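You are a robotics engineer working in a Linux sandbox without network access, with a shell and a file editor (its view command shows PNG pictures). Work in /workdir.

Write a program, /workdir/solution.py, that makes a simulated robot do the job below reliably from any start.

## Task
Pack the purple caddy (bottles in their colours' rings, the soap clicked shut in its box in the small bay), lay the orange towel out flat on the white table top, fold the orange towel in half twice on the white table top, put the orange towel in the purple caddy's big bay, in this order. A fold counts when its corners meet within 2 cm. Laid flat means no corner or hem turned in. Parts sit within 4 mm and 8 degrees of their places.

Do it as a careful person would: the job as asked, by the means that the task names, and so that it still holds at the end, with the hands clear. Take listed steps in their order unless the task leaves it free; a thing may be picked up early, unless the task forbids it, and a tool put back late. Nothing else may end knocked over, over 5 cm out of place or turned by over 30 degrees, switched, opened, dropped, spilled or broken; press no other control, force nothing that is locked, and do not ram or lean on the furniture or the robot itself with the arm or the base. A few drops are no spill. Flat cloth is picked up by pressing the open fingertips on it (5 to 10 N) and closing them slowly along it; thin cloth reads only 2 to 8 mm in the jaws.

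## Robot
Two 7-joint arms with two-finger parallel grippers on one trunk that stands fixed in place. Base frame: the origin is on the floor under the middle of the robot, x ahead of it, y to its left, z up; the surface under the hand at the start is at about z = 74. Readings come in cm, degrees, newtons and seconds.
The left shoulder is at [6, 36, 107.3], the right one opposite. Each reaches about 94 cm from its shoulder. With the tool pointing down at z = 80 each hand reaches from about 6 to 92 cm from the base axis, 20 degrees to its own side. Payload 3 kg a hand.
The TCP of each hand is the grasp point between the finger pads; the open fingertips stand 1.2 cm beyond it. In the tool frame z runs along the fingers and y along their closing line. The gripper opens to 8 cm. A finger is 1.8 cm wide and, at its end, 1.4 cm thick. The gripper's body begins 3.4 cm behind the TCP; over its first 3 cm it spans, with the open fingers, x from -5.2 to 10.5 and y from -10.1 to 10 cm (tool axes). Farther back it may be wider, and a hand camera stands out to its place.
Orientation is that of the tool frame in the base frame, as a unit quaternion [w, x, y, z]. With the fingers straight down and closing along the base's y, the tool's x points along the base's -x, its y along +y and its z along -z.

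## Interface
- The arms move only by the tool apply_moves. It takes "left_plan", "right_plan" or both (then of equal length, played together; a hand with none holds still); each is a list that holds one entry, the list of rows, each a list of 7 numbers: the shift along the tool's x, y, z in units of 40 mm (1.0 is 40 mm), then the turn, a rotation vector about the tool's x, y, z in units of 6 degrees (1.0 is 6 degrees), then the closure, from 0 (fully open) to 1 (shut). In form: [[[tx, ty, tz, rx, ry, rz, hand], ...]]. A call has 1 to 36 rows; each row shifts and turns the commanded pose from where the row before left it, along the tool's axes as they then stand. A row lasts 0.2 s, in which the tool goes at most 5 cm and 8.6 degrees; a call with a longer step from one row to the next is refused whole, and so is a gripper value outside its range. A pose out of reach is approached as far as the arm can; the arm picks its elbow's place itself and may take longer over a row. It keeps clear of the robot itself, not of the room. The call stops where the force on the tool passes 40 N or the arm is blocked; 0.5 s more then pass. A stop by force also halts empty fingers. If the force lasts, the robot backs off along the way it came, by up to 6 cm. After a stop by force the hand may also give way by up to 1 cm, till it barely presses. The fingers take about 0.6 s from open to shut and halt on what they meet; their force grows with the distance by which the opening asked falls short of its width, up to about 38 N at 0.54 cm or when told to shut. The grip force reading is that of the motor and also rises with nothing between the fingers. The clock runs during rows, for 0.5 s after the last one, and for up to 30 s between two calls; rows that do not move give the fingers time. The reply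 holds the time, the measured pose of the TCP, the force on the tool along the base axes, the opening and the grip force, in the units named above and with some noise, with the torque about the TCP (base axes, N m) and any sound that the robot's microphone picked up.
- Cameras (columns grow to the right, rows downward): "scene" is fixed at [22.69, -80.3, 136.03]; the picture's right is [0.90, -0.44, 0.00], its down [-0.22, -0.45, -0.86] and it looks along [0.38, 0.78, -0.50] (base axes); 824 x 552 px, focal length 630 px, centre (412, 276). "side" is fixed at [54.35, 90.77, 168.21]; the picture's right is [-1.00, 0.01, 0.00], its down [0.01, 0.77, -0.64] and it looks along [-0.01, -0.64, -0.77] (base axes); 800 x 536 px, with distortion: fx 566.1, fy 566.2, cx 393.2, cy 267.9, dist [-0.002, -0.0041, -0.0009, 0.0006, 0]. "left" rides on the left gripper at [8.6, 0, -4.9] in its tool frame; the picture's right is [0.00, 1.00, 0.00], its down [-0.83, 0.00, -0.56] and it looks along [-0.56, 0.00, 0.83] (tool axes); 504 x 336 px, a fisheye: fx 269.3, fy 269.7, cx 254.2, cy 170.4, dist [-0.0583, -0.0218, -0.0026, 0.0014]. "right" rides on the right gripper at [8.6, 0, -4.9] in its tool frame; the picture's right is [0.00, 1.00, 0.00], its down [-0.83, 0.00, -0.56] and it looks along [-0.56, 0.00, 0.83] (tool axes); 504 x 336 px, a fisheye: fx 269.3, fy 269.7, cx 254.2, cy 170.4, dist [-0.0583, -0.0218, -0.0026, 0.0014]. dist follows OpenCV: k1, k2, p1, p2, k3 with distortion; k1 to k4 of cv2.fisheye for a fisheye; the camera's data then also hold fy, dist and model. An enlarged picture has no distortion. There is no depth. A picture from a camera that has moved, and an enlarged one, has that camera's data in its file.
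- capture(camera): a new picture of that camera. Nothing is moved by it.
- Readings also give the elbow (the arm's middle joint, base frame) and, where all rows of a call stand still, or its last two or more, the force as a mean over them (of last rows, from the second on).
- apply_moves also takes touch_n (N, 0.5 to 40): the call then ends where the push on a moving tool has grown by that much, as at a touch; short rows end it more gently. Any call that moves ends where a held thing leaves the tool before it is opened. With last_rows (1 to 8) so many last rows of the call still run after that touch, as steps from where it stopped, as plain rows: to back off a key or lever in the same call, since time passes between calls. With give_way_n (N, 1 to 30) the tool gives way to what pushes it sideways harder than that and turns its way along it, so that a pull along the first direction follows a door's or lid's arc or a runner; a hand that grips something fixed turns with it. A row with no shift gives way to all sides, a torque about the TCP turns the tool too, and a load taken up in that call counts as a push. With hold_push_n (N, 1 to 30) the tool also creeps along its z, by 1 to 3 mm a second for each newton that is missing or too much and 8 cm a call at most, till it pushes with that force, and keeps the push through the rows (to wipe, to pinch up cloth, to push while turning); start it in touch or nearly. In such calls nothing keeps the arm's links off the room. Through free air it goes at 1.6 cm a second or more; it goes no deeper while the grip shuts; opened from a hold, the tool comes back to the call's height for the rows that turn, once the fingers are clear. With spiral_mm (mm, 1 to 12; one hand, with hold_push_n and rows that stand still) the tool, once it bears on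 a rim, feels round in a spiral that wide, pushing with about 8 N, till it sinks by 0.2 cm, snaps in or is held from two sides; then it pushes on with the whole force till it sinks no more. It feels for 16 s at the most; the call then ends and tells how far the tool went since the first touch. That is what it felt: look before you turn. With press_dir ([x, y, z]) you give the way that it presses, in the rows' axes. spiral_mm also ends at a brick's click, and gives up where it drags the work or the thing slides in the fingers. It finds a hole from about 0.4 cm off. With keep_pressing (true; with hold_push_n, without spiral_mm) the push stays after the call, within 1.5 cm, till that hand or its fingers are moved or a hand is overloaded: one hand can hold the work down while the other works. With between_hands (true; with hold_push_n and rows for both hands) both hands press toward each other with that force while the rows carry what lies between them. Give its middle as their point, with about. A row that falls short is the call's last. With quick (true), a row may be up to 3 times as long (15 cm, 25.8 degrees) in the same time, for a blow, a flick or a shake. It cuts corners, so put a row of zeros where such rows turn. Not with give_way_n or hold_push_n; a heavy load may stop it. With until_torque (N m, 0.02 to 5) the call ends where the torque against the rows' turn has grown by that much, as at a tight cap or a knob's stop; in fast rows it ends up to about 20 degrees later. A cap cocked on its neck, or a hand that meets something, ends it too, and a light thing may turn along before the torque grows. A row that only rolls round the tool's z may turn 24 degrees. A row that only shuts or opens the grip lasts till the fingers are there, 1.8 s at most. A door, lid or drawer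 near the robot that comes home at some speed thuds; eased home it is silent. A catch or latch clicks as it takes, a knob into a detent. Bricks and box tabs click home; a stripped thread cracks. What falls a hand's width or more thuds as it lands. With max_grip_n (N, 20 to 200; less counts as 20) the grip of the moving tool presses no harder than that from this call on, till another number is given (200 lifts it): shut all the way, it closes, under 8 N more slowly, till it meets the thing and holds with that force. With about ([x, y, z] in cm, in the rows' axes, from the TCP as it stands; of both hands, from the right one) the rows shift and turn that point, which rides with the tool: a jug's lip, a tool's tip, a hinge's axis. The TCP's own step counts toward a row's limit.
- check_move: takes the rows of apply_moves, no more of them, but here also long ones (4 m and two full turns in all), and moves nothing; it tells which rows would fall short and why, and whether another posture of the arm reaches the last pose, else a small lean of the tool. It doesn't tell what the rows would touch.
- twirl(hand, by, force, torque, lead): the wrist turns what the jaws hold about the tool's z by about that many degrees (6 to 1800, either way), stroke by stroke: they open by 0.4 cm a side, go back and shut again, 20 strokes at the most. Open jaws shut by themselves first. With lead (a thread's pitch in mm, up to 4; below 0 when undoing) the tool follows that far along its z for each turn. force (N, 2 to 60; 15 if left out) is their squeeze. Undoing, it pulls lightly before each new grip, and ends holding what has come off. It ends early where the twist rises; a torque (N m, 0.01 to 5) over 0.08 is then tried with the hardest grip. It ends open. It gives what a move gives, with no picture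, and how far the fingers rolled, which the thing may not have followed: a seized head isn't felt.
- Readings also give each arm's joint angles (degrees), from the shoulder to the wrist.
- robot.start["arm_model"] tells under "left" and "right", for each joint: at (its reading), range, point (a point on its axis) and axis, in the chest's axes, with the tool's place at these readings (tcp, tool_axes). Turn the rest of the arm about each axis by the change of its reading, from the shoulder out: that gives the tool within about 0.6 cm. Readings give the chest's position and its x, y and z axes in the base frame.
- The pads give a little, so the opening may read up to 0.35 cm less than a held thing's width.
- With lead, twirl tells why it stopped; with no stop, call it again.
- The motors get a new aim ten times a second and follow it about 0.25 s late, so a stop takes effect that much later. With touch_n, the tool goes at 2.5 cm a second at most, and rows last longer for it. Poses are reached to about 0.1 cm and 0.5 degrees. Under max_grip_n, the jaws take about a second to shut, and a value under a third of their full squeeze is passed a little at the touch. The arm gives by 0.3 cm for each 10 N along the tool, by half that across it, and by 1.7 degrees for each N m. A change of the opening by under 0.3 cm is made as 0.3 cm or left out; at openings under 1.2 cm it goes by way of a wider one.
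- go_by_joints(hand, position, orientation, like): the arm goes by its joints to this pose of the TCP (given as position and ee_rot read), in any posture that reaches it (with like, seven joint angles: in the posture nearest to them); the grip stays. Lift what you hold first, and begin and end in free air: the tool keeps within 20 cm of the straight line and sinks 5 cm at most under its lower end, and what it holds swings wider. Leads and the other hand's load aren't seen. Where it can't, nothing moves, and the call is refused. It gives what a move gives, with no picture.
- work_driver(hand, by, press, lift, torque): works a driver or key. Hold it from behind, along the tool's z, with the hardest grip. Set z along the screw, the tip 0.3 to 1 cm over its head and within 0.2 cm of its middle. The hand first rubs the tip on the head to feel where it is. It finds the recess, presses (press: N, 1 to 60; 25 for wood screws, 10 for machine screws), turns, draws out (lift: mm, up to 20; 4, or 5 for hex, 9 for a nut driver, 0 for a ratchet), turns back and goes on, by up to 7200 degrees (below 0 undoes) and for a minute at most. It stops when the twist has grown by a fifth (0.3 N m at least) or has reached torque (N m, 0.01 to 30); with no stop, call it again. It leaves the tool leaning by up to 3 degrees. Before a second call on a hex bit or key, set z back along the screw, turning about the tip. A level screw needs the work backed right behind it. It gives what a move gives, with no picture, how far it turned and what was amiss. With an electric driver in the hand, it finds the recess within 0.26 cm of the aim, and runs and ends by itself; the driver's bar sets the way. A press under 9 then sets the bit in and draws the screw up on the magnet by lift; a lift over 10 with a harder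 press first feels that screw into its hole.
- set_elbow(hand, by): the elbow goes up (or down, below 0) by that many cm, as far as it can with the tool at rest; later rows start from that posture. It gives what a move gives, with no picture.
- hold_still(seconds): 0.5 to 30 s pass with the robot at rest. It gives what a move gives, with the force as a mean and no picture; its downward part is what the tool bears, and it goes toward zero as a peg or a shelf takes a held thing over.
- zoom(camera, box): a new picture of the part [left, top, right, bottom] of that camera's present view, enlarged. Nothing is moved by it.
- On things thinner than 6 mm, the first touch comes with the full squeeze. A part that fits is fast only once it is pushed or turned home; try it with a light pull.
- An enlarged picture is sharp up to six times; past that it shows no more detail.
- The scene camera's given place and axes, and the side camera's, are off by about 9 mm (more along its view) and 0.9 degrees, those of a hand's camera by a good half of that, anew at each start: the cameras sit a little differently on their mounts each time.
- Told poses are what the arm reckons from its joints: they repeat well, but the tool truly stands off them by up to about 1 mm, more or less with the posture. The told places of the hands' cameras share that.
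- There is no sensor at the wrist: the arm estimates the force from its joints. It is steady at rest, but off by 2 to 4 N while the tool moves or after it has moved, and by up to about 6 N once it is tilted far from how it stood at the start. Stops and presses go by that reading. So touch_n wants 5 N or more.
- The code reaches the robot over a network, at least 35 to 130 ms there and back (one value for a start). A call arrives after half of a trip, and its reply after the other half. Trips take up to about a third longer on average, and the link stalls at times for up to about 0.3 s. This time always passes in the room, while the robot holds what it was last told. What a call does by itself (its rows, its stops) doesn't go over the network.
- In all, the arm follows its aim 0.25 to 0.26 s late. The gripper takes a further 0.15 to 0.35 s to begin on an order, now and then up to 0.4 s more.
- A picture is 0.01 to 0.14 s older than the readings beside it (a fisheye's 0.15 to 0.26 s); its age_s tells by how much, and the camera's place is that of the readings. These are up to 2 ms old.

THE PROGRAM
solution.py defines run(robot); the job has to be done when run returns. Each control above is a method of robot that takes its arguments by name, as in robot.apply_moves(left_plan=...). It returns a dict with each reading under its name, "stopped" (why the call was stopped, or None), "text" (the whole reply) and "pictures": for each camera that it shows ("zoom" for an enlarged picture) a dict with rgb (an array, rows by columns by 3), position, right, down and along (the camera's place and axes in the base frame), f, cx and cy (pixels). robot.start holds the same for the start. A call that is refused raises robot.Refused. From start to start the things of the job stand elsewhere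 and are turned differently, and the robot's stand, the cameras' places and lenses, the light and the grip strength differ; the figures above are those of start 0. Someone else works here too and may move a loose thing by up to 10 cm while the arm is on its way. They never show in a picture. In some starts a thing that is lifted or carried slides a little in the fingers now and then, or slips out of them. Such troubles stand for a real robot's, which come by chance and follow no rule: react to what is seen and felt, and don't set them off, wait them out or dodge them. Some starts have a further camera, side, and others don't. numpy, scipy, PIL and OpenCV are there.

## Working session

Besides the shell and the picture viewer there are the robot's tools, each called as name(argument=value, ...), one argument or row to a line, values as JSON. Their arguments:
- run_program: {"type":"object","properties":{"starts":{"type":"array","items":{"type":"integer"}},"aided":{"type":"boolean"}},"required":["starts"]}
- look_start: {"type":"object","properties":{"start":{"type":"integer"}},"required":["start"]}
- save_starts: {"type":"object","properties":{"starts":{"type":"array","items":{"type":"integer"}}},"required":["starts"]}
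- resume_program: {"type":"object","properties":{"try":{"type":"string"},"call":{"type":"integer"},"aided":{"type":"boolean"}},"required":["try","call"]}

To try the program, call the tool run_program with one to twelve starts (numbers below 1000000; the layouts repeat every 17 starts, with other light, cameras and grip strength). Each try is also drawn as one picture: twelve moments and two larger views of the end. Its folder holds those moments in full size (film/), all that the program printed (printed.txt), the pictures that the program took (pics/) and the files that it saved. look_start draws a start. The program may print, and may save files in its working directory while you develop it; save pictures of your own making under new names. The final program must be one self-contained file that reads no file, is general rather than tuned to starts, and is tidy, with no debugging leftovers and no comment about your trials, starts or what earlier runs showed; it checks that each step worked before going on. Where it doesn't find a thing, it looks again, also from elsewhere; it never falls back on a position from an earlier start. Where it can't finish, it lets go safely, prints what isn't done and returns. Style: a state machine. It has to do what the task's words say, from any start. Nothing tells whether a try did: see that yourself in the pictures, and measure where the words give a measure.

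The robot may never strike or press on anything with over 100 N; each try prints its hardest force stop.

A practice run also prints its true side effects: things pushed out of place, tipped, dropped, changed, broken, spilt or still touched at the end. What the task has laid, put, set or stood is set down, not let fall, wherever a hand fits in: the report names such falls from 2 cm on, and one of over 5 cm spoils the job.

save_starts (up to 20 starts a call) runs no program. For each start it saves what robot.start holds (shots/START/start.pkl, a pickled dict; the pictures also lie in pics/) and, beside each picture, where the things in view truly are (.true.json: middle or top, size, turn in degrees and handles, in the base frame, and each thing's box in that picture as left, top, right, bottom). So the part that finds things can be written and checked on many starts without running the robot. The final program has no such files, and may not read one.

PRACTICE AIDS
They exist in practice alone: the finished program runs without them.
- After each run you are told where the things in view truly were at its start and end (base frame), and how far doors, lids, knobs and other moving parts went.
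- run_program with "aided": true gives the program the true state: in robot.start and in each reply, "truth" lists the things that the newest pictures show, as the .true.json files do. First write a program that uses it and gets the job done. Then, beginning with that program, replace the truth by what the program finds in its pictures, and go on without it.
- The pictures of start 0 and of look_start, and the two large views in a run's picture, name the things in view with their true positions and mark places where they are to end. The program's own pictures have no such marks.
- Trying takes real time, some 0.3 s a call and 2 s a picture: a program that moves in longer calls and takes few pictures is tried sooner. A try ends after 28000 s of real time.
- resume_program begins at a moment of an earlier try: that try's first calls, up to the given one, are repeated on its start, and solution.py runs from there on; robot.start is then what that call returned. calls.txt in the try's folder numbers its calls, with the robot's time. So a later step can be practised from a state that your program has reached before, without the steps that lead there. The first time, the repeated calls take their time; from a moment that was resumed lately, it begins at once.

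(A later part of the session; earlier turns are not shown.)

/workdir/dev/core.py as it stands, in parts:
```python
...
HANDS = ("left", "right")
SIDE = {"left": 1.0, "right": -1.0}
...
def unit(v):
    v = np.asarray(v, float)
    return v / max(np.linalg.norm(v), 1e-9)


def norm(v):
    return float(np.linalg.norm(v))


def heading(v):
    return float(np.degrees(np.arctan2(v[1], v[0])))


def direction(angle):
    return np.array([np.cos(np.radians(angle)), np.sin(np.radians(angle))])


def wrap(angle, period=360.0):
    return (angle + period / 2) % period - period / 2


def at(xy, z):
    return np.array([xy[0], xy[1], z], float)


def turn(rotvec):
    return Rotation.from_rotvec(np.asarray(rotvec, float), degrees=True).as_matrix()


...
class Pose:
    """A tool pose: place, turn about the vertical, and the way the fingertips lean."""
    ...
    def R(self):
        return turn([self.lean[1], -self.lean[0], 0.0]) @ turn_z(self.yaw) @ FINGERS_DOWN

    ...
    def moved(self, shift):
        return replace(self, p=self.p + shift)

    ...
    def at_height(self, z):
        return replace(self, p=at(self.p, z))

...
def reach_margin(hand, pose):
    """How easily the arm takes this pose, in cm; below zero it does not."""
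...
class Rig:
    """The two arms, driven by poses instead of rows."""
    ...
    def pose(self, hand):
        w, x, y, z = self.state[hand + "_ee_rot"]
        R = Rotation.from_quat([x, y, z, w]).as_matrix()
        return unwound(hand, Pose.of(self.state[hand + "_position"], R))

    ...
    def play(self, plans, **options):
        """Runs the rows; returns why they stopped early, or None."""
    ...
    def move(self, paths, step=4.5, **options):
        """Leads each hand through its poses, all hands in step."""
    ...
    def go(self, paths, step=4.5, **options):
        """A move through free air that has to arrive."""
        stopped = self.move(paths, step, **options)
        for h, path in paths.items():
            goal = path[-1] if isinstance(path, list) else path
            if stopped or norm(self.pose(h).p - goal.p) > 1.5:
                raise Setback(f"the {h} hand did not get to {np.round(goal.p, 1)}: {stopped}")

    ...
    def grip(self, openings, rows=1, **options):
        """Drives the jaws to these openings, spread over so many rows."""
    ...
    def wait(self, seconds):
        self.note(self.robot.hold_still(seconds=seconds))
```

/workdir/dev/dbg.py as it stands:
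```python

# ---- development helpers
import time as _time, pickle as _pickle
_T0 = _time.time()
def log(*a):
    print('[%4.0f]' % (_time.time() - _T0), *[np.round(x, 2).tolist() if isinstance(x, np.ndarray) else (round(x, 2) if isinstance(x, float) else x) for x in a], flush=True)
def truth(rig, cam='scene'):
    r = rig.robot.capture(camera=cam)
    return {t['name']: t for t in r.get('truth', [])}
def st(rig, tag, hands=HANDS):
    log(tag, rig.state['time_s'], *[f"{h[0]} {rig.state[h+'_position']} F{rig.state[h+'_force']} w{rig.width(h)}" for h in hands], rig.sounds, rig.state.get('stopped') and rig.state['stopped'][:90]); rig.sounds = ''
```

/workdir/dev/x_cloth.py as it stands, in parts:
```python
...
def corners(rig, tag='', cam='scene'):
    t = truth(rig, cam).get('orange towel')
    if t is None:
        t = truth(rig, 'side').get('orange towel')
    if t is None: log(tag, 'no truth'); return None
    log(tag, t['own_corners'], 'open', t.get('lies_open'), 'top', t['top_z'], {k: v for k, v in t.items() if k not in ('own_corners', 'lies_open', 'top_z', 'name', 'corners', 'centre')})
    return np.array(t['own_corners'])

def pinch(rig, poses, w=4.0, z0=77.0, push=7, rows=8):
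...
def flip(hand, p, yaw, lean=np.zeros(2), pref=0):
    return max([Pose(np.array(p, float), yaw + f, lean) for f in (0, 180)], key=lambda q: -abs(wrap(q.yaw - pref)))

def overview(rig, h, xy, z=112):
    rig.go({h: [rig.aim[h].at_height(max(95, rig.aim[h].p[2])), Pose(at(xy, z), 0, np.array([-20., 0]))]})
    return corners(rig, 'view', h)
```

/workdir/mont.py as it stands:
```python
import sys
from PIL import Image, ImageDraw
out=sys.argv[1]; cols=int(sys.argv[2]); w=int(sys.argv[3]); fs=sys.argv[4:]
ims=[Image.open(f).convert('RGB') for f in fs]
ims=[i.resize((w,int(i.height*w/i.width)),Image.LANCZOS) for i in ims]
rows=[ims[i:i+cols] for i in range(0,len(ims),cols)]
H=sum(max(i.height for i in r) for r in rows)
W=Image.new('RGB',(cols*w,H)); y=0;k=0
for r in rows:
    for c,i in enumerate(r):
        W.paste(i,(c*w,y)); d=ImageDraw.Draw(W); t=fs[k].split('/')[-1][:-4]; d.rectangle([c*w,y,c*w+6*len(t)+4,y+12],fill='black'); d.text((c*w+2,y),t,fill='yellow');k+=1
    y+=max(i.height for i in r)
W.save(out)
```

View /tmp/m.png

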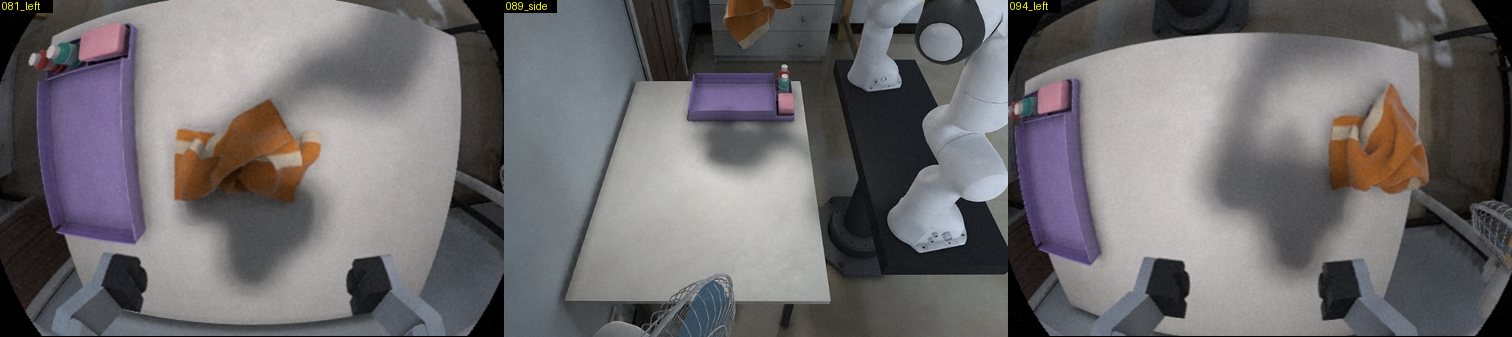

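```bash
cd /workdir && cat dev/core.py dev/dbg.py dev/x_cloth.py - > solution.py <<'E'

def watch(rig, h, p):
    """pose whose camera looks level at p"""
    s = SIDE[h]
    return Pose(np.array([36., p[1] + 42 * s, 98]), -75. * s, direction(-75. * s) * 40)

def run(robot):
    rig = Rig(robot); C = np.array([58., -20.]); X = 52.
    rig.go({'left': Pose(np.array([45., 25, 100]))})
    pinch(rig, {'left': Pose(np.array([52.5, 14, 76]), 0)})
    robot.capture(camera='left')
    top = np.array([X, C[1] + 26, 130])
    rig.go({'left': [Pose(np.array([53., 12, 100])), Pose(top)], 'right': [rig.aim['right'], watch(rig, 'right', top)]}); rig.wait(1)
    st(rig, 'up')
    c = corners(rig, 'hang', 'right')
    k = np.argmin(c[:, 2]); L = 130 - c[k, 2]; log('L', L)
    rig.go({'left': [Pose(np.array([X, C[1] + 26, 74 + L + 1])), Pose(np.array([X, C[1] + 26 + L - 6, 80]))]}, 3)
    rig.grip({'left': 5})
    c = overview(rig, 'left', [X+5, C[1] + 48])
    tip = c[k]
    rig.go({'left': watch(rig, 'left', [0, 25])})
    rig.go({'right': Pose(at(tip, 95), 90)})
    pinch(rig, {'right': flip('right', tip + [0, 2.5, 0], 90, pref=90)})
    robot.capture(camera='right')
    rig.go({'right': [rig.aim['right'].moved([0, 5, 15]), Pose(np.array([X-5, C[1] + 45, 130]), 90, np.array([10., 25.]))]}); rig.wait(1)
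    corners(rig, 'hang', 'left')
    rig.go({'right': [Pose(np.array([X-5, C[1] + 45, 124]), 90, np.array([10., 25.])), Pose(np.array([X, C[1] + 15, 96]), 90)]}, 3)
    c = overview(rig, 'left', [X+5, C[1] + 52], 105)
    tip = c[(k + 2) % 4]
    pinch(rig, {'left': flip('left', tip + [0, -2.5, 0], 90, pref=-90)})
    robot.capture(camera='left')
    mid = C[1] + 45
    rig.go({'left': Pose(np.array([X-8, mid + 24, 108]), -90), 'right': Pose(np.array([X-8, mid - 24, 108]), 90)}, 3); rig.wait(1)
    st(rig, 'stretched'); corners(rig, 'hang', 'side'); corners(rig, 'hang', 'scene')
    rig.go({'left': [Pose(np.array([X-10, mid + 24, 102]), -90), Pose(np.array([X+20, mid + 24, 78]), -90)], 'right': [Pose(np.array([X-10, mid - 24, 102]), 90), Pose(np.array([X+20, mid - 24, 78]), 90)]}, 3)
    corners(rig, 'laid', 'side')
    rig.grip({'left': 5})
    c = overview(rig, 'left', [X+8, mid+8])
E
```

```text
(no output)
```

resume_program(
  try="004_start0",
  call=61,
  aided=true,
)

```text
start 0: the program ran to its end; ended at 179 s after 37 calls; force stops 1, the hardest at 40 N; side effects: none; picture: runs/006_start0/film.png
truly, at the start (base frame, cm): soap box middle [48.9, 44.8, 75.8], turned 101.0 degrees; soap bar middle [59.1, 49.7, 75.7], turned 12.0 degrees; shampoo bottle middle [39.5, 53.9, 79.5], turned -143.0 degrees; rinse bottle middle [40.2, 32.2, 79.5], turned 154.0 degrees; soap box lid middle [60.2, 36.6, 75.3], turned 179.0 degrees; orange towel middle [62.9, 10.8, 76.5], its own corners [[58.4, 23.5, 75.6], [63.6, 11.7, 74.3], [70.8, -1.9, 74.3], [59.1, 18.1, 79.2]], 24% lying open; white table top top [68.5, 12.5, 74.0], turned -90.0 degrees; purple caddy's big bay top [61.4, -20.0, 74.5], turned -90.0 degrees; bath caddy middle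 [58.0, -20.0, 76.9], turned -90.0 degrees
truly, at the end (base frame, cm): soap box middle [41.2, -13.8, 76.3], turned 90.0 degrees; shampoo bottle middle [41.7, -21.9, 80.0], turned 127.0 degrees; rinse bottle middle [41.4, -28.1, 80.0], turned -26.0 degrees; soap box lid middle [41.2, -13.9, 79.0], turned 90.0 degrees; orange towel middle [59.9, 46.5, 75.4], its own corners [[55.1, 59.0, 74.3], [44.7, 43.9, 74.3], [57.2, 40.0, 74.3], [74.4, 51.2, 77.0]], 40% lying open; white table top top [68.5, 12.5, 74.0], turned -90.0 degrees; purple caddy's big bay top [61.4, -20.0, 74.5], turned -90.0 degrees; bath caddy middle [58.0, -20.0, 76.9], turned -90.0 degrees
truly, parts that move: floor fan vanes turns from 0 (shut) to 180 (open) degrees: 0 at the start, 0 to 0 on the way, 0 at the end
[   5] down 110.4 l [52.38, 13.91, 75.48] F[1.3, -0.7, 0.9] w3.95  None
[   8] pinched 112.2 l [52.42, 13.93, 75.22] F[0.7, -0.6, 0.9] w2.85  stopped in row 4 (left hand): the force on the tool passed its limit at 40 N (the readings
[  16] up 118.7 l [52.11, 5.98, 129.97] F[1.8, -1.3, 0.9] w0.0 r [35.96, -36.07, 97.98] F[1.3, 0.1, -0.5] w8.0  None
[  18] hang [[58.4, 23.5, 75.6], [63.6, 11.7, 74.3], [70.8, -1.9, 74.3], [59.2, 18.2, 79.0]] open 0.24 top 82.2 {}
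[  18] L 55.7
[  27] view [[58.4, 23.5, 75.6], [63.6, 11.7, 74.3], [70.8, -1.9, 74.3], [59.2, 18.2, 79.0]] open 0.24 top 82.2 {}
[  42] down 139.7 r [63.78, 14.3, 76.78] F[-3.5, -1.5, 22.7] w4.0  None
[  49] pinched 141.9 r [63.69, 14.28, 77.19] F[1.6, 1.2, 4.6] w2.88  stopped in row 4 (right hand): the held thing left the tool; the commanded pose is now the
[  56] hang [[58.1, 23.5, 74.4], [63.7, 11.2, 74.4], [71.0, -1.7, 74.3], [59.0, 18.7, 77.2]] open 0.26 top 80.4 {}
[  61] view [[58.1, 23.5, 74.4], [63.7, 11.2, 74.4], [71.0, -1.7, 74.3], [59.0, 18.7, 77.2]] open 0.26 top 80.4 {}
[  66] down 159.4 l [59.18, 16.07, 76.5] F[-3.0, 2.3, 19.3] w4.0  None
[  76] pinched 163.2 l [59.03, 16.12, 76.74] F[-0.1, -2.2, 7.1] w0.8  None
[  91] stretched 168.7 l [44.39, 48.78, 108.17] F[-0.1, -1.9, -0.7] w0.72 r [43.88, 0.93, 107.77] F[0.4, 0.3, 0.3] w0.0  None
[  92] hang [[51.1, 57.6, 83.0], [44.9, 42.9, 74.3], [50.7, 40.5, 86.5], [45.4, 50.8, 108.5]] open 0.12 top 108.5 {}
[  94] hang [[51.2, 56.8, 82.9], [44.9, 42.9, 74.3], [51.0, 40.7, 86.6], [45.4, 50.8, 108.5]] open 0.12 top 108.5 {}
[ 105] laid [[55.1, 59.0, 74.3], [44.7, 43.9, 74.3], [57.2, 40.0, 74.3], [72.9, 51.1, 78.1]] open 0.39 top 78.6 {}
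[ 113] view [[55.1, 59.0, 74.3], [44.7, 43.9, 74.3], [57.2, 40.0, 74.3], [74.4, 51.2, 77.0]] open 0.4 top 78.3 {}
```

```bash
cd /workdir; D=$(ls -d runs/* | tail -1); P=$D/pics; cut -c1-200 $D/printed.txt | head -20;  python3 mont.py /tmp/m.png 4 450 $(ls $P/*.png | tail -n +2 | tail -12)
```

```text
[   5] down 110.4 l [52.38, 13.91, 75.48] F[1.3, -0.7, 0.9] w3.95  None
[   8] pinched 112.2 l [52.42, 13.93, 75.22] F[0.7, -0.6, 0.9] w2.85  stopped in row 4 (left hand): the force on the tool passed its limit at 40 N (the readings
[  16] up 118.7 l [52.11, 5.98, 129.97] F[1.8, -1.3, 0.9] w0.0 r [35.96, -36.07, 97.98] F[1.3, 0.1, -0.5] w8.0  None
[  18] hang [[58.4, 23.5, 75.6], [63.6, 11.7, 74.3], [70.8, -1.9, 74.3], [59.2, 18.2, 79.0]] open 0.24 top 82.2 {}
[  18] L 55.7
[  27] view [[58.4, 23.5, 75.6], [63.6, 11.7, 74.3], [70.8, -1.9, 74.3], [59.2, 18.2, 79.0]] open 0.24 top 82.2 {}
[  42] down 139.7 r [63.78, 14.3, 76.78] F[-3.5, -1.5, 22.7] w4.0  None
[  49] pinched 141.9 r [63.69, 14.28, 77.19] F[1.6, 1.2, 4.6] w2.88  stopped in row 4 (right hand): the held thing left the tool; the commanded pose is now the
[  56] hang [[58.1, 23.5, 74.4], [63.7, 11.2, 74.4], [71.0, -1.7, 74.3], [59.0, 18.7, 77.2]] open 0.26 top 80.4 {}
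[  61] view [[58.1, 23.5, 74.4], [63.7, 11.2, 74.4], [71.0, -1.7, 74.3], [59.0, 18.7, 77.2]] open 0.26 top 80.4 {}
[  66] down 159.4 l [59.18, 16.07, 76.5] F[-3.0, 2.3, 19.3] w4.0  None
[  76] pinched 163.2 l [59.03, 16.12, 76.74] F[-0.1, -2.2, 7.1] w0.8  None
[  91] stretched 168.7 l [44.39, 48.78, 108.17] F[-0.1, -1.9, -0.7] w0.72 r [43.88, 0.93, 107.77] F[0.4, 0.3, 0.3] w0.0  None
[  92] hang [[51.1, 57.6, 83.0], [44.9, 42.9, 74.3], [50.7, 40.5, 86.5], [45.4, 50.8, 108.5]] open 0.12 top 108.5 {}
[  94] hang [[51.2, 56.8, 82.9], [44.9, 42.9, 74.3], [51.0, 40.7, 86.6], [45.4, 50.8, 108.5]] open 0.12 top 108.5 {}
[ 105] laid [[55.1, 59.0, 74.3], [44.7, 43.9, 74.3], [57.2, 40.0, 74.3], [72.9, 51.1, 78.1]] open 0.39 top 78.6 {}
[ 113] view [[55.1, 59.0, 74.3], [44.7, 43.9, 74.3], [57.2, 40.0, 74.3], [74.4, 51.2, 77.0]] open 0.4 top 78.3 {}
```

View /tmp/m.png

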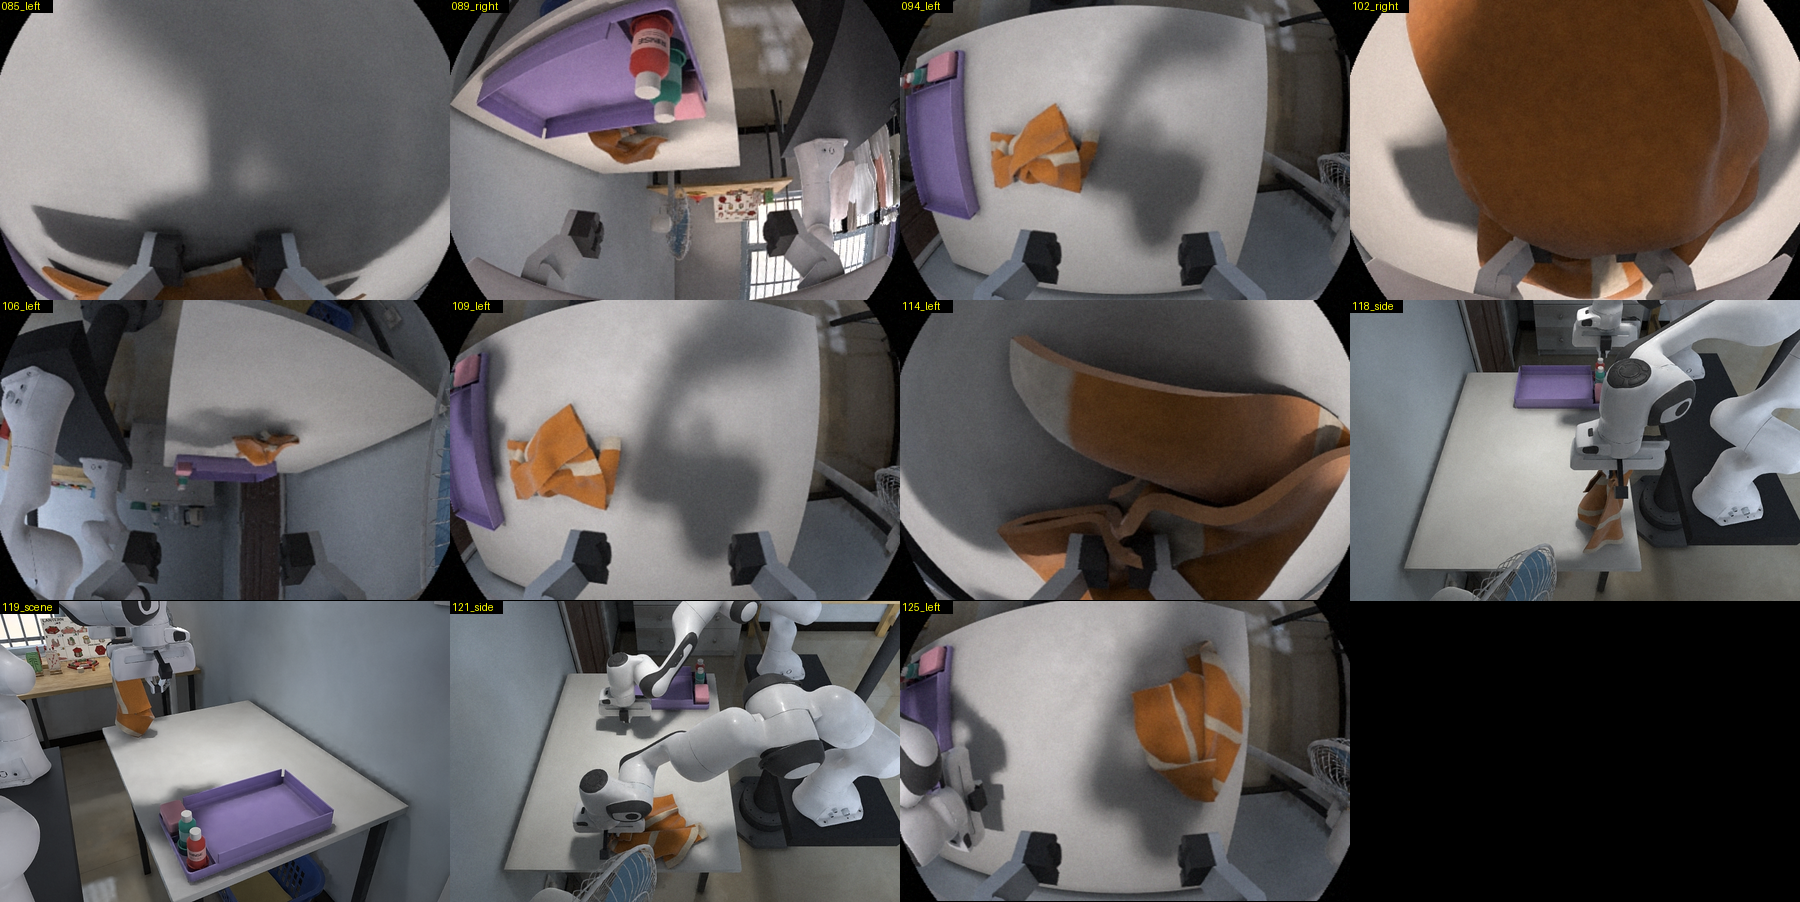

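```bash
cd /workdir; python3 mont.py /tmp/m.png 6 330 $(for i in 1 2 3 4 5 6 7 8 9 10 11 12 13 14 15; do echo shots/$i/pics/000_left.png shots/$i/pics/000_right.png; done)
```

```text
(no output)
```

View /tmp/m.png

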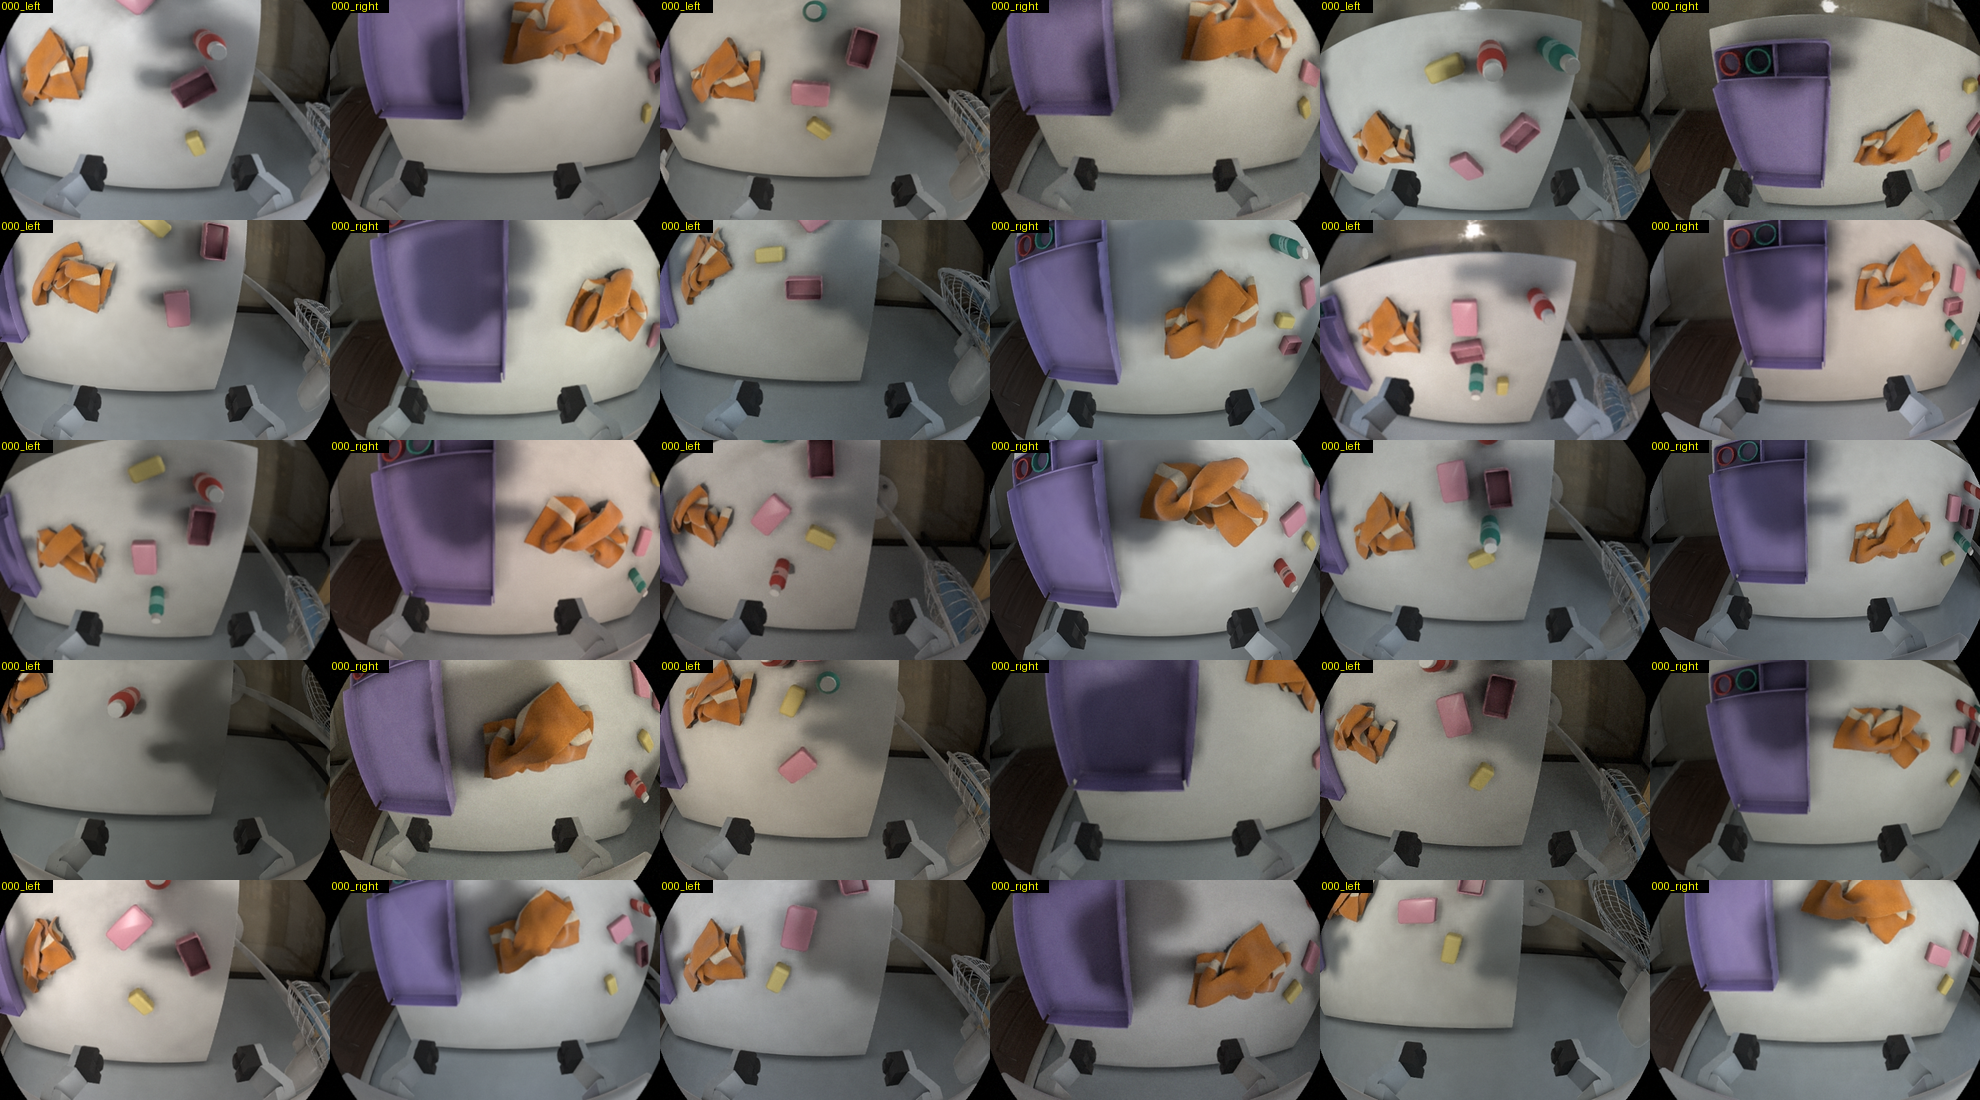

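```bash
cd /workdir && cat > dev/view.py <<'E'


# ---------------------------------------------------------------- pictures

class View:
    """One picture with its camera; `mount` corrects the camera's told place and axes."""

    def __init__(self, picture, white=None, mount=np.zeros(6)):
        self.rgb = picture["rgb"]
        self.focal = np.array([picture["f"], picture.get("fy", picture["f"])], float)
        self.centre = np.array([picture["cx"], picture["cy"]], float)
        self.fisheye = np.array(picture["dist"][:4]) if picture.get("model") == "fisheye" else None
        axes = np.array([picture["right"], picture["down"], picture["along"]], float).T
        self.told = np.array(picture["position"], float), Rotation.from_matrix(axes).as_matrix()
        self.remount(mount)
        self.white = self.find_white() if white is None else white

    def remount(self, mount):
        self.p = self.told[0] + self.told[1] @ mount[:3]
        self.R = self.told[1] @ turn(mount[3:])

    def bend(self, angle):
        return angle * (1 + sum(k * angle ** (2 * i + 2) for i, k in enumerate(self.fisheye)))

    def project(self, points):
        local = (np.asarray(points, float) - self.p) @ self.R
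        if self.fisheye is None:
            return local[..., :2] / np.maximum(local[..., 2:], 1e-3) * self.focal + self.centre
        radius = np.maximum(np.linalg.norm(local[..., :2], axis=-1, keepdims=True), 1e-9)
        angle = np.arctan2(radius, local[..., 2:])
        bent = np.where(angle < 1.2, self.bend(angle), 10.0)
        return local[..., :2] / radius * bent * self.focal + self.centre

    def local_rays(self, pixels):
        flat = (np.asarray(pixels, float) - self.centre) / self.focal
        radius = np.maximum(np.linalg.norm(flat, axis=-1, keepdims=True), 1e-9)
        if self.fisheye is None:
            angle = np.arctan(radius)
        else:
            angles = np.linspace(0.0, 1.2, 400)
            angle = np.interp(radius, self.bend(angles), angles)
        return np.concatenate([flat / radius * np.sin(angle), np.cos(angle)], axis=-1)

    def rays(self, pixels):
        return self.local_rays(pixels) @ self.R.T

    def on_level(self, pixels, z):
        """Where the rays through these pixels meet the level z."""
        rays = self.rays(pixels)
        return self.p + rays * (z - self.p[2]) / np.minimum(rays[..., 2:], -1e-3)

    def inside(self, pixels, margin=2.0):
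        height, width = self.rgb.shape[:2]
        ok = ((pixels > margin) & (pixels < [width - 1 - margin, height - 1 - margin])).all(axis=-1)
        if self.fisheye is not None:
            ok &= np.linalg.norm(pixels - self.centre, axis=-1) < 0.93 * self.focal[0] - margin
        return ok

    def sample(self, image, points):
        """The image's values at these points of the room (a grid), and which of them it shows."""
        pixels = self.project(points)
        values = cv2.remap(image.astype(np.float32), pixels.astype(np.float32), None, cv2.INTER_LINEAR)
        return values, self.inside(pixels)

    def find_white(self):
        """The tint of the picture's bright greys, which are mostly the table."""
        pixels = cv2.blur(self.rgb, (5, 5))[::3, ::3].reshape(-1, 3).astype(float)
        top = pixels.max(axis=1)
        grey = pixels[(np.ptp(pixels, axis=1) < 0.22 * top) & (top < 250) & (top > 40)]
        if len(grey) < 50:
            return np.ones(3)
        grey = grey[grey.sum(axis=1) >= np.median(grey.sum(axis=1))]
        return np.median(grey / grey.mean(axis=1, keepdims=True), axis=0)

    def colours(self, blur=0.8):
        """Hue, saturation and brightness, with the table's tint taken out."""
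        rgb = cv2.GaussianBlur(self.rgb.astype(np.float32), (0, 0), blur) / self.white.astype(np.float32)
        return cv2.split(cv2.cvtColor(rgb, cv2.COLOR_RGB2HSV))
E
cat > lib.py <<'E'
import json, glob, pickle, numpy as np
from PIL import Image
def load(*parts):
    g = {'__name__': 'lib'}
    exec(compile(''.join(open(f'/workdir/dev/{p}.py').read() for p in parts), 'all', 'exec'), g)
    return g
def pic(path):
    p = json.load(open(path[:-4] + '.json')); p['rgb'] = np.array(Image.open(path).convert('RGB')); return p
def things(i):
    T = {}
    for f in glob.glob(f'/workdir/shots/{i}/pics/*.true.json'):
        for t in json.load(open(f))['things']: T[t['name']] = t
    return T
E
python3 - <<'E'
from lib import *
globals().update(load('core','view'))
import collections
S=collections.defaultdict(list)
for i in range(17):
    T=things(i)
    for cam in ('left','right'):
        v=View(pickle.load(open(f'shots/{i}/start.pkl','rb'))['pictures'][cam]); h,s,b=v.colours()
        pts={n:T[n]['centre'] for n in ('soap box','soap bar','soap box lid','orange towel')}
        pts['caddy']=np.array(T['bath caddy']['centre'])+[3,3,-2]
        for n in ('shampoo bottle','rinse bottle'): pts[n]=np.array(T[n]['centre'])+[0,0,-4]
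        for n,p in pts.items():
            q=v.project(p)
            if v.inside(q,8) and q[1]<230:
                x,y=q.astype(int); w=np.s_[y-3:y+4,x-3:x+4]
                hh=wrap(h[w]-h[y,x])+h[y,x]
                S[n].append((np.median(hh) if 'rinse' not in n else wrap(np.median(hh)),np.median(s[w]),np.median(b[w])))
for n,a in S.items():
    a=np.array(a); print(n,len(a)); print(np.percentile(a,[0,15,50,85,100],axis=0).T.round(2))
import glob
for f in sorted(glob.glob('runs/004_start0/pics/*left.png')): print(f[-12:],View(pic(f)).white.round(3),end='; ')
E
```

```text
soap box 19
[[3.3962e+02 3.4225e+02 3.4468e+02 3.4593e+02 3.4690e+02]
 [2.8000e-01 3.1000e-01 3.4000e-01 3.9000e-01 4.1000e-01]
 [4.7510e+01 5.5970e+01 9.6300e+01 1.4118e+02 1.6569e+02]]
soap bar 28
[[ 45.7   46.37  47.54  48.11  50.1 ]
 [  0.37   0.4    0.41   0.42   0.45]
 [108.19 126.97 155.57 182.38 203.88]]
soap box lid 22
[[3.3616e+02 3.3958e+02 3.4132e+02 3.4198e+02 3.4532e+02]
 [2.6000e-01 2.7000e-01 2.9000e-01 2.9000e-01 3.2000e-01]
 [1.2023e+02 1.4455e+02 1.7735e+02 1.9682e+02 2.2259e+02]]
orange towel 30
[[ 23.13  26.62  27.82  28.58  29.3 ]
 [  0.34   0.53   0.65   0.71   0.75]
 [ 97.03 129.61 161.54 184.21 208.46]]
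caddy 21
[[248.82 253.07 256.55 258.84 259.83]
 [  0.29   0.29   0.31   0.33   0.35]
 [ 71.29  83.94 124.39 153.13 175.36]]
shampoo bottle 9
[[1.6796e+02 1.7091e+02 1.7552e+02 1.9559e+02 2.1273e+02]
 [4.0000e-02 1.1000e-01 3.7000e-01 5.0000e-01 5.8000e-01]
 [7.0870e+01 7.9330e+01 8.9840e+01 9.8680e+01 1.2945e+02]]
rinse bottle 11
[[-17.26   0.99   3.66   5.44   8.8 ]
 [  0.19   0.28   0.5    0.62   0.66]
 [ 79.57  84.7  110.36 121.96 127.96]]
000_left.png [1.017 0.993 0.989]; 008_left.png [1.004 0.991 1.008]; 013_left.png [1.003 0.993 1.002]; 022_left.png [0.992 0.99  1.019]; 027_left.png [0.991 0.987 1.028]; 036_left.png [1.014 0.993 0.993]; 041_left.png [1.013 0.993 0.994]; 050_left.png [1.    0.993 1.006]; 055_left.png [1.008 0.994 0.998]; 056_left.png [1.009 0.994 0.998]; 061_left.png [1.009 0.994 0.996]; 069_left.png [1.01  0.989 0.998]; 074_left.png [1.003 0.987 1.009]; 
```

```bash
cd /workdir && cat >> dev/view.py <<'E'

    def mask(self, colour, blur=0.8):
        hue, saturation, brightness = self.colours(blur)
        middle, spread, least = COLOURS[colour]
        return (abs(wrap(hue - middle)) < spread) & (saturation > least) & (brightness > 18)


# colour: middle hue, spread of hue, least saturation
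COLOURS = {"orange": (27, 11, 0.36), "pink": (341, 14, 0.16), "yellow": (49, 10, 0.24),
           "purple": (257, 25, 0.16), "green": (170, 22, 0.28), "red": (3, 11, 0.42)}


class Chart:
    """A top view of the level z between two corners, as a grid of cells."""

    def __init__(self, low, high, z, cell=0.2):
        self.low, self.cell = np.array(low, float), cell
        x, y = np.meshgrid(np.arange(low[0], high[0], cell), np.arange(low[1], high[1], cell), indexing="ij")
        self.points = np.stack([x, y, np.full_like(x, z)], axis=-1)
        self.xy = self.points[..., :2]

    def disc(self, radius):
        size = 2 * int(round(radius / self.cell)) + 1
        return cv2.getStructuringElement(cv2.MORPH_ELLIPSE, (size, size))

    def contour(self, mask):
        contours, _ = cv2.findContours(mask.astype(np.uint8), cv2.RETR_EXTERNAL, cv2.CHAIN_APPROX_NONE)
        return max(contours, key=len)[:, 0, ::-1] * self.cell + self.low


def largest_part(mask):
    labels, count = ndimage.label(mask)
    return labels == 1 + np.argmax(np.bincount(labels.ravel(), minlength=2)[1:]) if count else mask
E
cat > dev/x_cloth.py <<'E'

PARK = {h: Pose(np.array([28., 50. * SIDE[h], 108.]), 10. * SIDE[h]) for h in HANDS}
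def corners(rig, tag='', cam='scene'):
    t = truth(rig, cam).get('orange towel')
    if t is None:
        t = truth(rig, 'side').get('orange towel')
    if t is None: log(tag, 'no truth'); return None
    log(tag, t['own_corners'], 'open', t.get('lies_open'), 'top', t['top_z'], {k: v for k, v in t.items() if k not in ('own_corners', 'lies_open', 'top_z', 'name', 'corners', 'centre')})
    return np.array(t['own_corners'])

def shot(rig, h, tag=''):
    r = rig.robot.capture(camera=h)
    t = {t['name']: t for t in r.get('truth', [])}.get('orange towel')
    if t: log('   true', tag, t['own_corners'], 'open', t.get('lies_open'), 'top', t['top_z']); rig.true = np.array(t['own_corners'])
    return View(r['pictures'][h])

def pinch(rig, poses, w=4.0, z0=78.0, push=7, rows=8):
    for h in poses: rig.opening[h] = w
    rig.go({h: [q.at_height(max(84, min(rig.aim[h].p[2], 90))), q.at_height(z0)] for h, q in poses.items()})
    for h, q in poses.items():
        rig.move({h: q.at_height(75.35)}, 0.35, touch_n=7)
    st(rig, 'down', poses)
    plans = {h: [[0.] * 6 + [float(1 - x / 8)] for x in list(np.linspace(w, 0, rows))] + [[0.] * 6 + [1.]] for h in poses}
    if push: s = rig.play(plans, hold_push_n=push)
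    else: s = rig.play(plans)
    for h in poses: rig.opening[h] = 0.; rig.aim[h] = replace(rig.aim[h], p=rig.pose(h).p) if push else rig.aim[h]
    if s: st(rig, 'stop', poses); rig.grip({h: 0. for h in poses})
    st(rig, 'pinched', poses)

def flip(hand, p, yaw, lean=np.zeros(2), pref=0):
    return max([Pose(np.array(p, float), yaw + f, lean) for f in (0, 180)], key=lambda q: -abs(wrap(q.yaw - pref)))

class Towel:
    def __init__(s, view, C):
        s.chart = ch = Chart(C + [-27, 11.7], C + [45, 82], 74.5)
        m, ok = view.sample(view.mask('orange'), ch.points)
        m = cv2.morphologyEx(((m > 0.5) & ok).astype(np.uint8), cv2.MORPH_OPEN, ch.disc(0.3))
        big = largest_part(cv2.morphologyEx(np.pad(m, 20), cv2.MORPH_CLOSE, ch.disc(2.6))[20:-20, 20:-20] > 0)
        s.mask = ndimage.binary_fill_holes(big)
        s.edge = ch.contour(s.mask); s.pts = ch.xy[s.mask]; s.area = len(s.pts) * 0.04
    def inward(s, p, r=5.0):
        near = s.pts[np.linalg.norm(s.pts - p, axis=1) < r]
        return unit(near.mean(0) - p), len(near) * 0.04 / (np.pi * r * r)
    def extreme(s, d):
        return s.edge[np.argmax(s.edge @ d)]
    def tips(s, r=4.0):
        fill = ndimage.convolve(s.mask.astype(float), s.chart.disc(r) / s.chart.disc(r).sum(), mode='constant')
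        ij = np.round((s.edge - s.chart.low) / 0.2).astype(int); f = fill[ij[:, 0], ij[:, 1]]
        out = []
        for k in np.argsort(f):
            if f[k] < 0.42 and all(norm(s.edge[k] - q) > 5 for q, _ in out): out.append((s.edge[k], f[k]))
        return out

def overview(rig, h, xy, C, z=112):
    rig.go({h: [rig.aim[h].at_height(max(95, rig.aim[h].p[2])), Pose(at(xy, z), 0, np.array([-20., 0]))]})
    t = Towel(shot(rig, h, 'over'), C); log('area', t.area, 'tips', [(np.round(p, 1).tolist(), round(float(f), 2)) for p, f in t.tips()])
    return t

def grab_tip(rig, h, t, p, C, depth=2.2):
    d, _ = t.inward(p)
    g = flip(h, at(p + d * depth, 90), heading(d), pref=-60 * SIDE[h])
    if reach_margin(h, g) < 0: g = replace(g, yaw=g.yaw + 180)
    rig.go({h: [rig.aim[h].at_height(max(rig.aim[h].p[2], 92)), g]})
    t = Towel(shot(rig, h, 'close'), C)
    p2 = min(t.tips(), key=lambda q: norm(q[0] - p))[0]
    d, f = t.inward(p2); log('tip', p, p2, d, f)
    pinch(rig, {h: flip(h, at(p2 + d * depth, 76), heading(d), pref=g.yaw)})
    shot(rig, h, 'pinched')

def watch(rig, h, p):
    s = SIDE[h]
    return Pose(np.array([36., p[1] + 42 * s, 100]), -75. * s, direction(-75. * s) * 40)
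E
cat dev/core.py dev/view.py dev/dbg.py dev/x_cloth.py - > solution.py <<'E'

def run(robot):
    rig = Rig(robot); C = np.array([58., -20.]); X = 52.
    rig.go({'left': Pose(np.array([45., 25, 100]))})
    t = overview(rig, 'left', [66, 12], C)
    p = t.extreme([-1, 0])
    grab_tip(rig, 'left', t, p, C)
    top = np.array([X, C[1] + 26, 130]); y0 = rig.aim['left'].yaw
    rig.go({'left': [rig.aim['left'].at_height(100), Pose(top, y0)], 'right': [rig.aim['right'], watch(rig, 'right', top)]}); rig.wait(1)
    st(rig, 'up'); shot(rig, 'right', 'hang'); c = rig.true
    k = np.argmin(c[:, 2]); L = 130 - c[k, 2]; log('L', L)
    rig.go({'left': [Pose(np.array([X, C[1] + 26, 74 + L + 1]), y0), Pose(np.array([X, C[1] + 26 + L - 6, 80]), y0)]}, 3)
    rig.grip({'left': 5})
    t = overview(rig, 'left', [X+8, C[1] + 45], C)
    rig.go({'left': watch(rig, 'left', [0, 15])})
    grab_tip(rig, 'right', t, t.extreme([0, -1]), C)
    rig.go({'right': [rig.aim['right'].moved([0, 5, 15]), Pose(np.array([X-5, C[1] + 45, 130]), 90, np.array([10., 25.]))]}); rig.wait(1)
    shot(rig, 'left', 'hang')
    rig.go({'right': [Pose(np.array([X-5, C[1] + 45, 124]), 90, np.array([10., 25.])), Pose(np.array([X, C[1] + 15, 96]), 90)]}, 3)
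    t = overview(rig, 'left', [X+8, C[1] + 52], C, 105)
    grab_tip(rig, 'left', t, t.extreme([0, 1]), C)
    mid = C[1] + 45
    rig.go({'left': Pose(np.array([X-8, mid + 24, 108]), -90), 'right': Pose(np.array([X-8, mid - 24, 108]), 90)}, 3); rig.wait(1)
    st(rig, 'stretched'); corners(rig, 'hang', 'side'); corners(rig, 'hang', 'scene')
    rig.go({'left': [Pose(np.array([X-10, mid + 24, 102]), -90), Pose(np.array([X+20, mid + 24, 78]), -90)], 'right': [Pose(np.array([X-10, mid - 24, 102]), 90), Pose(np.array([X+20, mid - 24, 78]), 90)]}, 3)
    corners(rig, 'laid', 'side')
    rig.grip({'left': 5})
    t = overview(rig, 'left', [X+8, mid+8], C)
E
```

```text
(no output)
```

resume_program(
  try="004_start0",
  call=61,
  aided=true,
)

```text
start 0: the program crashed; ended at 150 s after 20 calls; force stops 0; side effects: none; picture: runs/007_start0/film.png
truly, at the start (base frame, cm): soap box middle [48.9, 44.8, 75.8], turned 101.0 degrees; soap bar middle [59.1, 49.7, 75.7], turned 12.0 degrees; shampoo bottle middle [39.5, 53.9, 79.5], turned -143.0 degrees; rinse bottle middle [40.2, 32.2, 79.5], turned 154.0 degrees; soap box lid middle [60.2, 36.6, 75.3], turned 179.0 degrees; orange towel middle [62.9, 10.8, 76.5], its own corners [[58.4, 23.5, 75.6], [63.6, 11.7, 74.3], [70.8, -1.9, 74.3], [59.1, 18.1, 79.2]], 24% lying open; white table top top [68.5, 12.5, 74.0], turned -90.0 degrees; purple caddy's big bay top [61.4, -20.0, 74.5], turned -90.0 degrees; bath caddy middle [58.0, -20.0, 76.9], turned -90.0 degrees
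truly, at the end (base frame, cm): soap box middle [41.2, -13.8, 76.3], turned 90.0 degrees; shampoo bottle middle [41.7, -21.9, 80.0], turned 127.0 degrees; rinse bottle middle [41.4, -28.1, 80.0], turned -26.0 degrees; soap box lid middle [41.2, -13.9, 79.0], turned 90.0 degrees; orange towel middle [53.1, 27.6, 75.5], its own corners [[43.9, 20.9, 74.3], [58.2, 9.1, 74.4], [62.3, 23.1, 74.6], [57.7, 50.0, 74.3]], 38% lying open; white table top top [68.5, 12.5, 74.0], turned -90.0 degrees; purple caddy's big bay top [61.4, -20.0, 74.5], turned -90.0 degrees; bath caddy middle [58.0, -20.0, 76.9], turned -90.0 degrees; floor fan vanes middle [68.8, 81.9, 99.0], turned to 0.0 degrees (shut 0.0, open 180.0)
truly, parts that move: floor fan vanes turns from 0 (shut) to 180 (open) degrees: 0 at the start, 0 to 0 on the way, 0 at the end
.3], [70.8, -1.9, 74.3], [59.1, 18.1, 79.2]] open 0.24 top 82.3
[   5] area 290.76 tips [([70.0, -2.1], 0.24), ([57.2, -0.7], 0.26), ([59.8, 23.5], 0.26), ([70.2, 18.9], 0.27), ([52.6, 14.7], 0.28)]
[   8]    true close [[58.4, 23.5, 75.6], [63.6, 11.7, 74.3], [70.8, -1.9, 74.3], [59.1, 18.1, 79.2]] open 0.24 top 82.3
[   8] tip [52.6, 14.5] [53.0, 14.9] [0.96, -0.29] 0.28
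[  13] down 116.3 l [54.96, 14.18, 75.86] F[-1.0, -0.8, 3.6] w3.95  stopped in row 8 (left hand): the force on the tool changed by as much as was asked; the c
[  35] pinched 125.5 l [55.03, 14.19, 75.79] F[0.1, -1.4, 7.2] w0.4  None
[  36]    true pinched [[57.9, 23.6, 75.1], [63.6, 11.7, 74.3], [70.9, -1.7, 74.3], [57.9, 18.4, 77.1]] open 0.23 top 81.2
[  50] up 132.1 l [51.99, 6.18, 129.66] F[0.1, -1.3, -0.2] w0.4 r [35.99, -36.02, 99.95] F[0.7, -0.4, -1.0] w8.0  None
[  52]    true hang [[47.0, 2.2, 93.1], [57.5, 7.0, 83.9], [58.1, 8.3, 105.1], [54.7, 8.1, 123.4]] open 0.13 top 129.3
[  52] L 46.1
[  68]    true over [[43.9, 20.9, 74.3], [58.2, 9.1, 74.4], [62.3, 23.1, 74.6], [57.7, 50.0, 74.3]] open 0.38 top 78.2
[  68] area 471.6 tips [([55.2, 6.1], 0.22), ([61.6, 22.9], 0.29), ([56.8, 49.5], 0.3), ([49.4, 47.5], 0.33), ([42.4, 20.5], 0.34), ([47.8, 36.9], 0.4), ([57.6, 14.9], 0.42)]
[  74]    true close [[43.9, 20.9, 74.3], [58.2, 9.1, 74.4], [62.3, 23.1, 74.6], [57.7, 50.0, 74.3]] open 0.38 top 78.2
[  74] tip [54.8, 6.1] [55.8, 7.7] [-0.32, 0.95] 0.16
Traceback (most recent call last):
  File "solution.py", line 417, in run
    grab_tip(rig, 'right', t, t.extreme([0, -1]), C)
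    ~~~~~~~~^^^^^^^^^^^^^^^^^^^^^^^^^^^^^^^^^^^^^^^^
  File "solution.py", line 396, in grab_tip
    pinch(rig, {h: flip(h, at(p2 + d * depth, 76), heading(d), pref=g.yaw)})
    ~~~~~^^^^^^^^^^^^^^^^^^^^^^^^^^^^^^^^^^^^^^^^^^^^^^^^^^^^^^^^^^^^^^^^^^^
  File "solution.py", line 348, in pinch
    rig.go({h: [q.at_height(max(84, min(rig.aim[h].p[2], 90))), q.at_height(z0)] for h, q in poses.items()})
    ~~~~~~^^^^^^^^^^^^^^^^^^^^^^^^^^^^^^^^^^^^^^^^^^^^^^^^^^^^^^^^^^^^^^^^^^^^^^^^^^^^^^^^^^^^^^^^^^^^^^^^^^
  File "solution.py", line 186, in go
    raise Setback(f"the {h} hand did not get to {np.round(goal.p, 1)}: {stopped}")
<run_path>.Setback: the right hand did not get to [55.1  9.8 78. ]: None
```

```bash
cd /workdir; D=$(ls -d runs/* | tail -1); P=$D/pics; cut -c1-200 $D/printed.txt | head -16;  python3 mont.py /tmp/m.png 4 450 $(ls $P/*.png | tail -n +2 | tail -16)
```

```text
[   5]    true over [[58.4, 23.5, 75.6], [63.6, 11.7, 74.3], [70.8, -1.9, 74.3], [59.1, 18.1, 79.2]] open 0.24 top 82.3
[   5] area 290.76 tips [([70.0, -2.1], 0.24), ([57.2, -0.7], 0.26), ([59.8, 23.5], 0.26), ([70.2, 18.9], 0.27), ([52.6, 14.7], 0.28)]
[   8]    true close [[58.4, 23.5, 75.6], [63.6, 11.7, 74.3], [70.8, -1.9, 74.3], [59.1, 18.1, 79.2]] open 0.24 top 82.3
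[   8] tip [52.6, 14.5] [53.0, 14.9] [0.96, -0.29] 0.28
[  13] down 116.3 l [54.96, 14.18, 75.86] F[-1.0, -0.8, 3.6] w3.95  stopped in row 8 (left hand): the force on the tool changed by as much as was asked; the c
[  35] pinched 125.5 l [55.03, 14.19, 75.79] F[0.1, -1.4, 7.2] w0.4  None
[  36]    true pinched [[57.9, 23.6, 75.1], [63.6, 11.7, 74.3], [70.9, -1.7, 74.3], [57.9, 18.4, 77.1]] open 0.23 top 81.2
[  50] up 132.1 l [51.99, 6.18, 129.66] F[0.1, -1.3, -0.2] w0.4 r [35.99, -36.02, 99.95] F[0.7, -0.4, -1.0] w8.0  None
[  52]    true hang [[47.0, 2.2, 93.1], [57.5, 7.0, 83.9], [58.1, 8.3, 105.1], [54.7, 8.1, 123.4]] open 0.13 top 129.3
[  52] L 46.1
[  68]    true over [[43.9, 20.9, 74.3], [58.2, 9.1, 74.4], [62.3, 23.1, 74.6], [57.7, 50.0, 74.3]] open 0.38 top 78.2
[  68] area 471.6 tips [([55.2, 6.1], 0.22), ([61.6, 22.9], 0.29), ([56.8, 49.5], 0.3), ([49.4, 47.5], 0.33), ([42.4, 20.5], 0.34), ([47.8, 36.9], 0.4), ([57.6, 14.9], 0.42)]
[  74]    true close [[43.9, 20.9, 74.3], [58.2, 9.1, 74.4], [62.3, 23.1, 74.6], [57.7, 50.0, 74.3]] open 0.38 top 78.2
[  74] tip [54.8, 6.1] [55.8, 7.7] [-0.32, 0.95] 0.16
Traceback (most recent call last):
```

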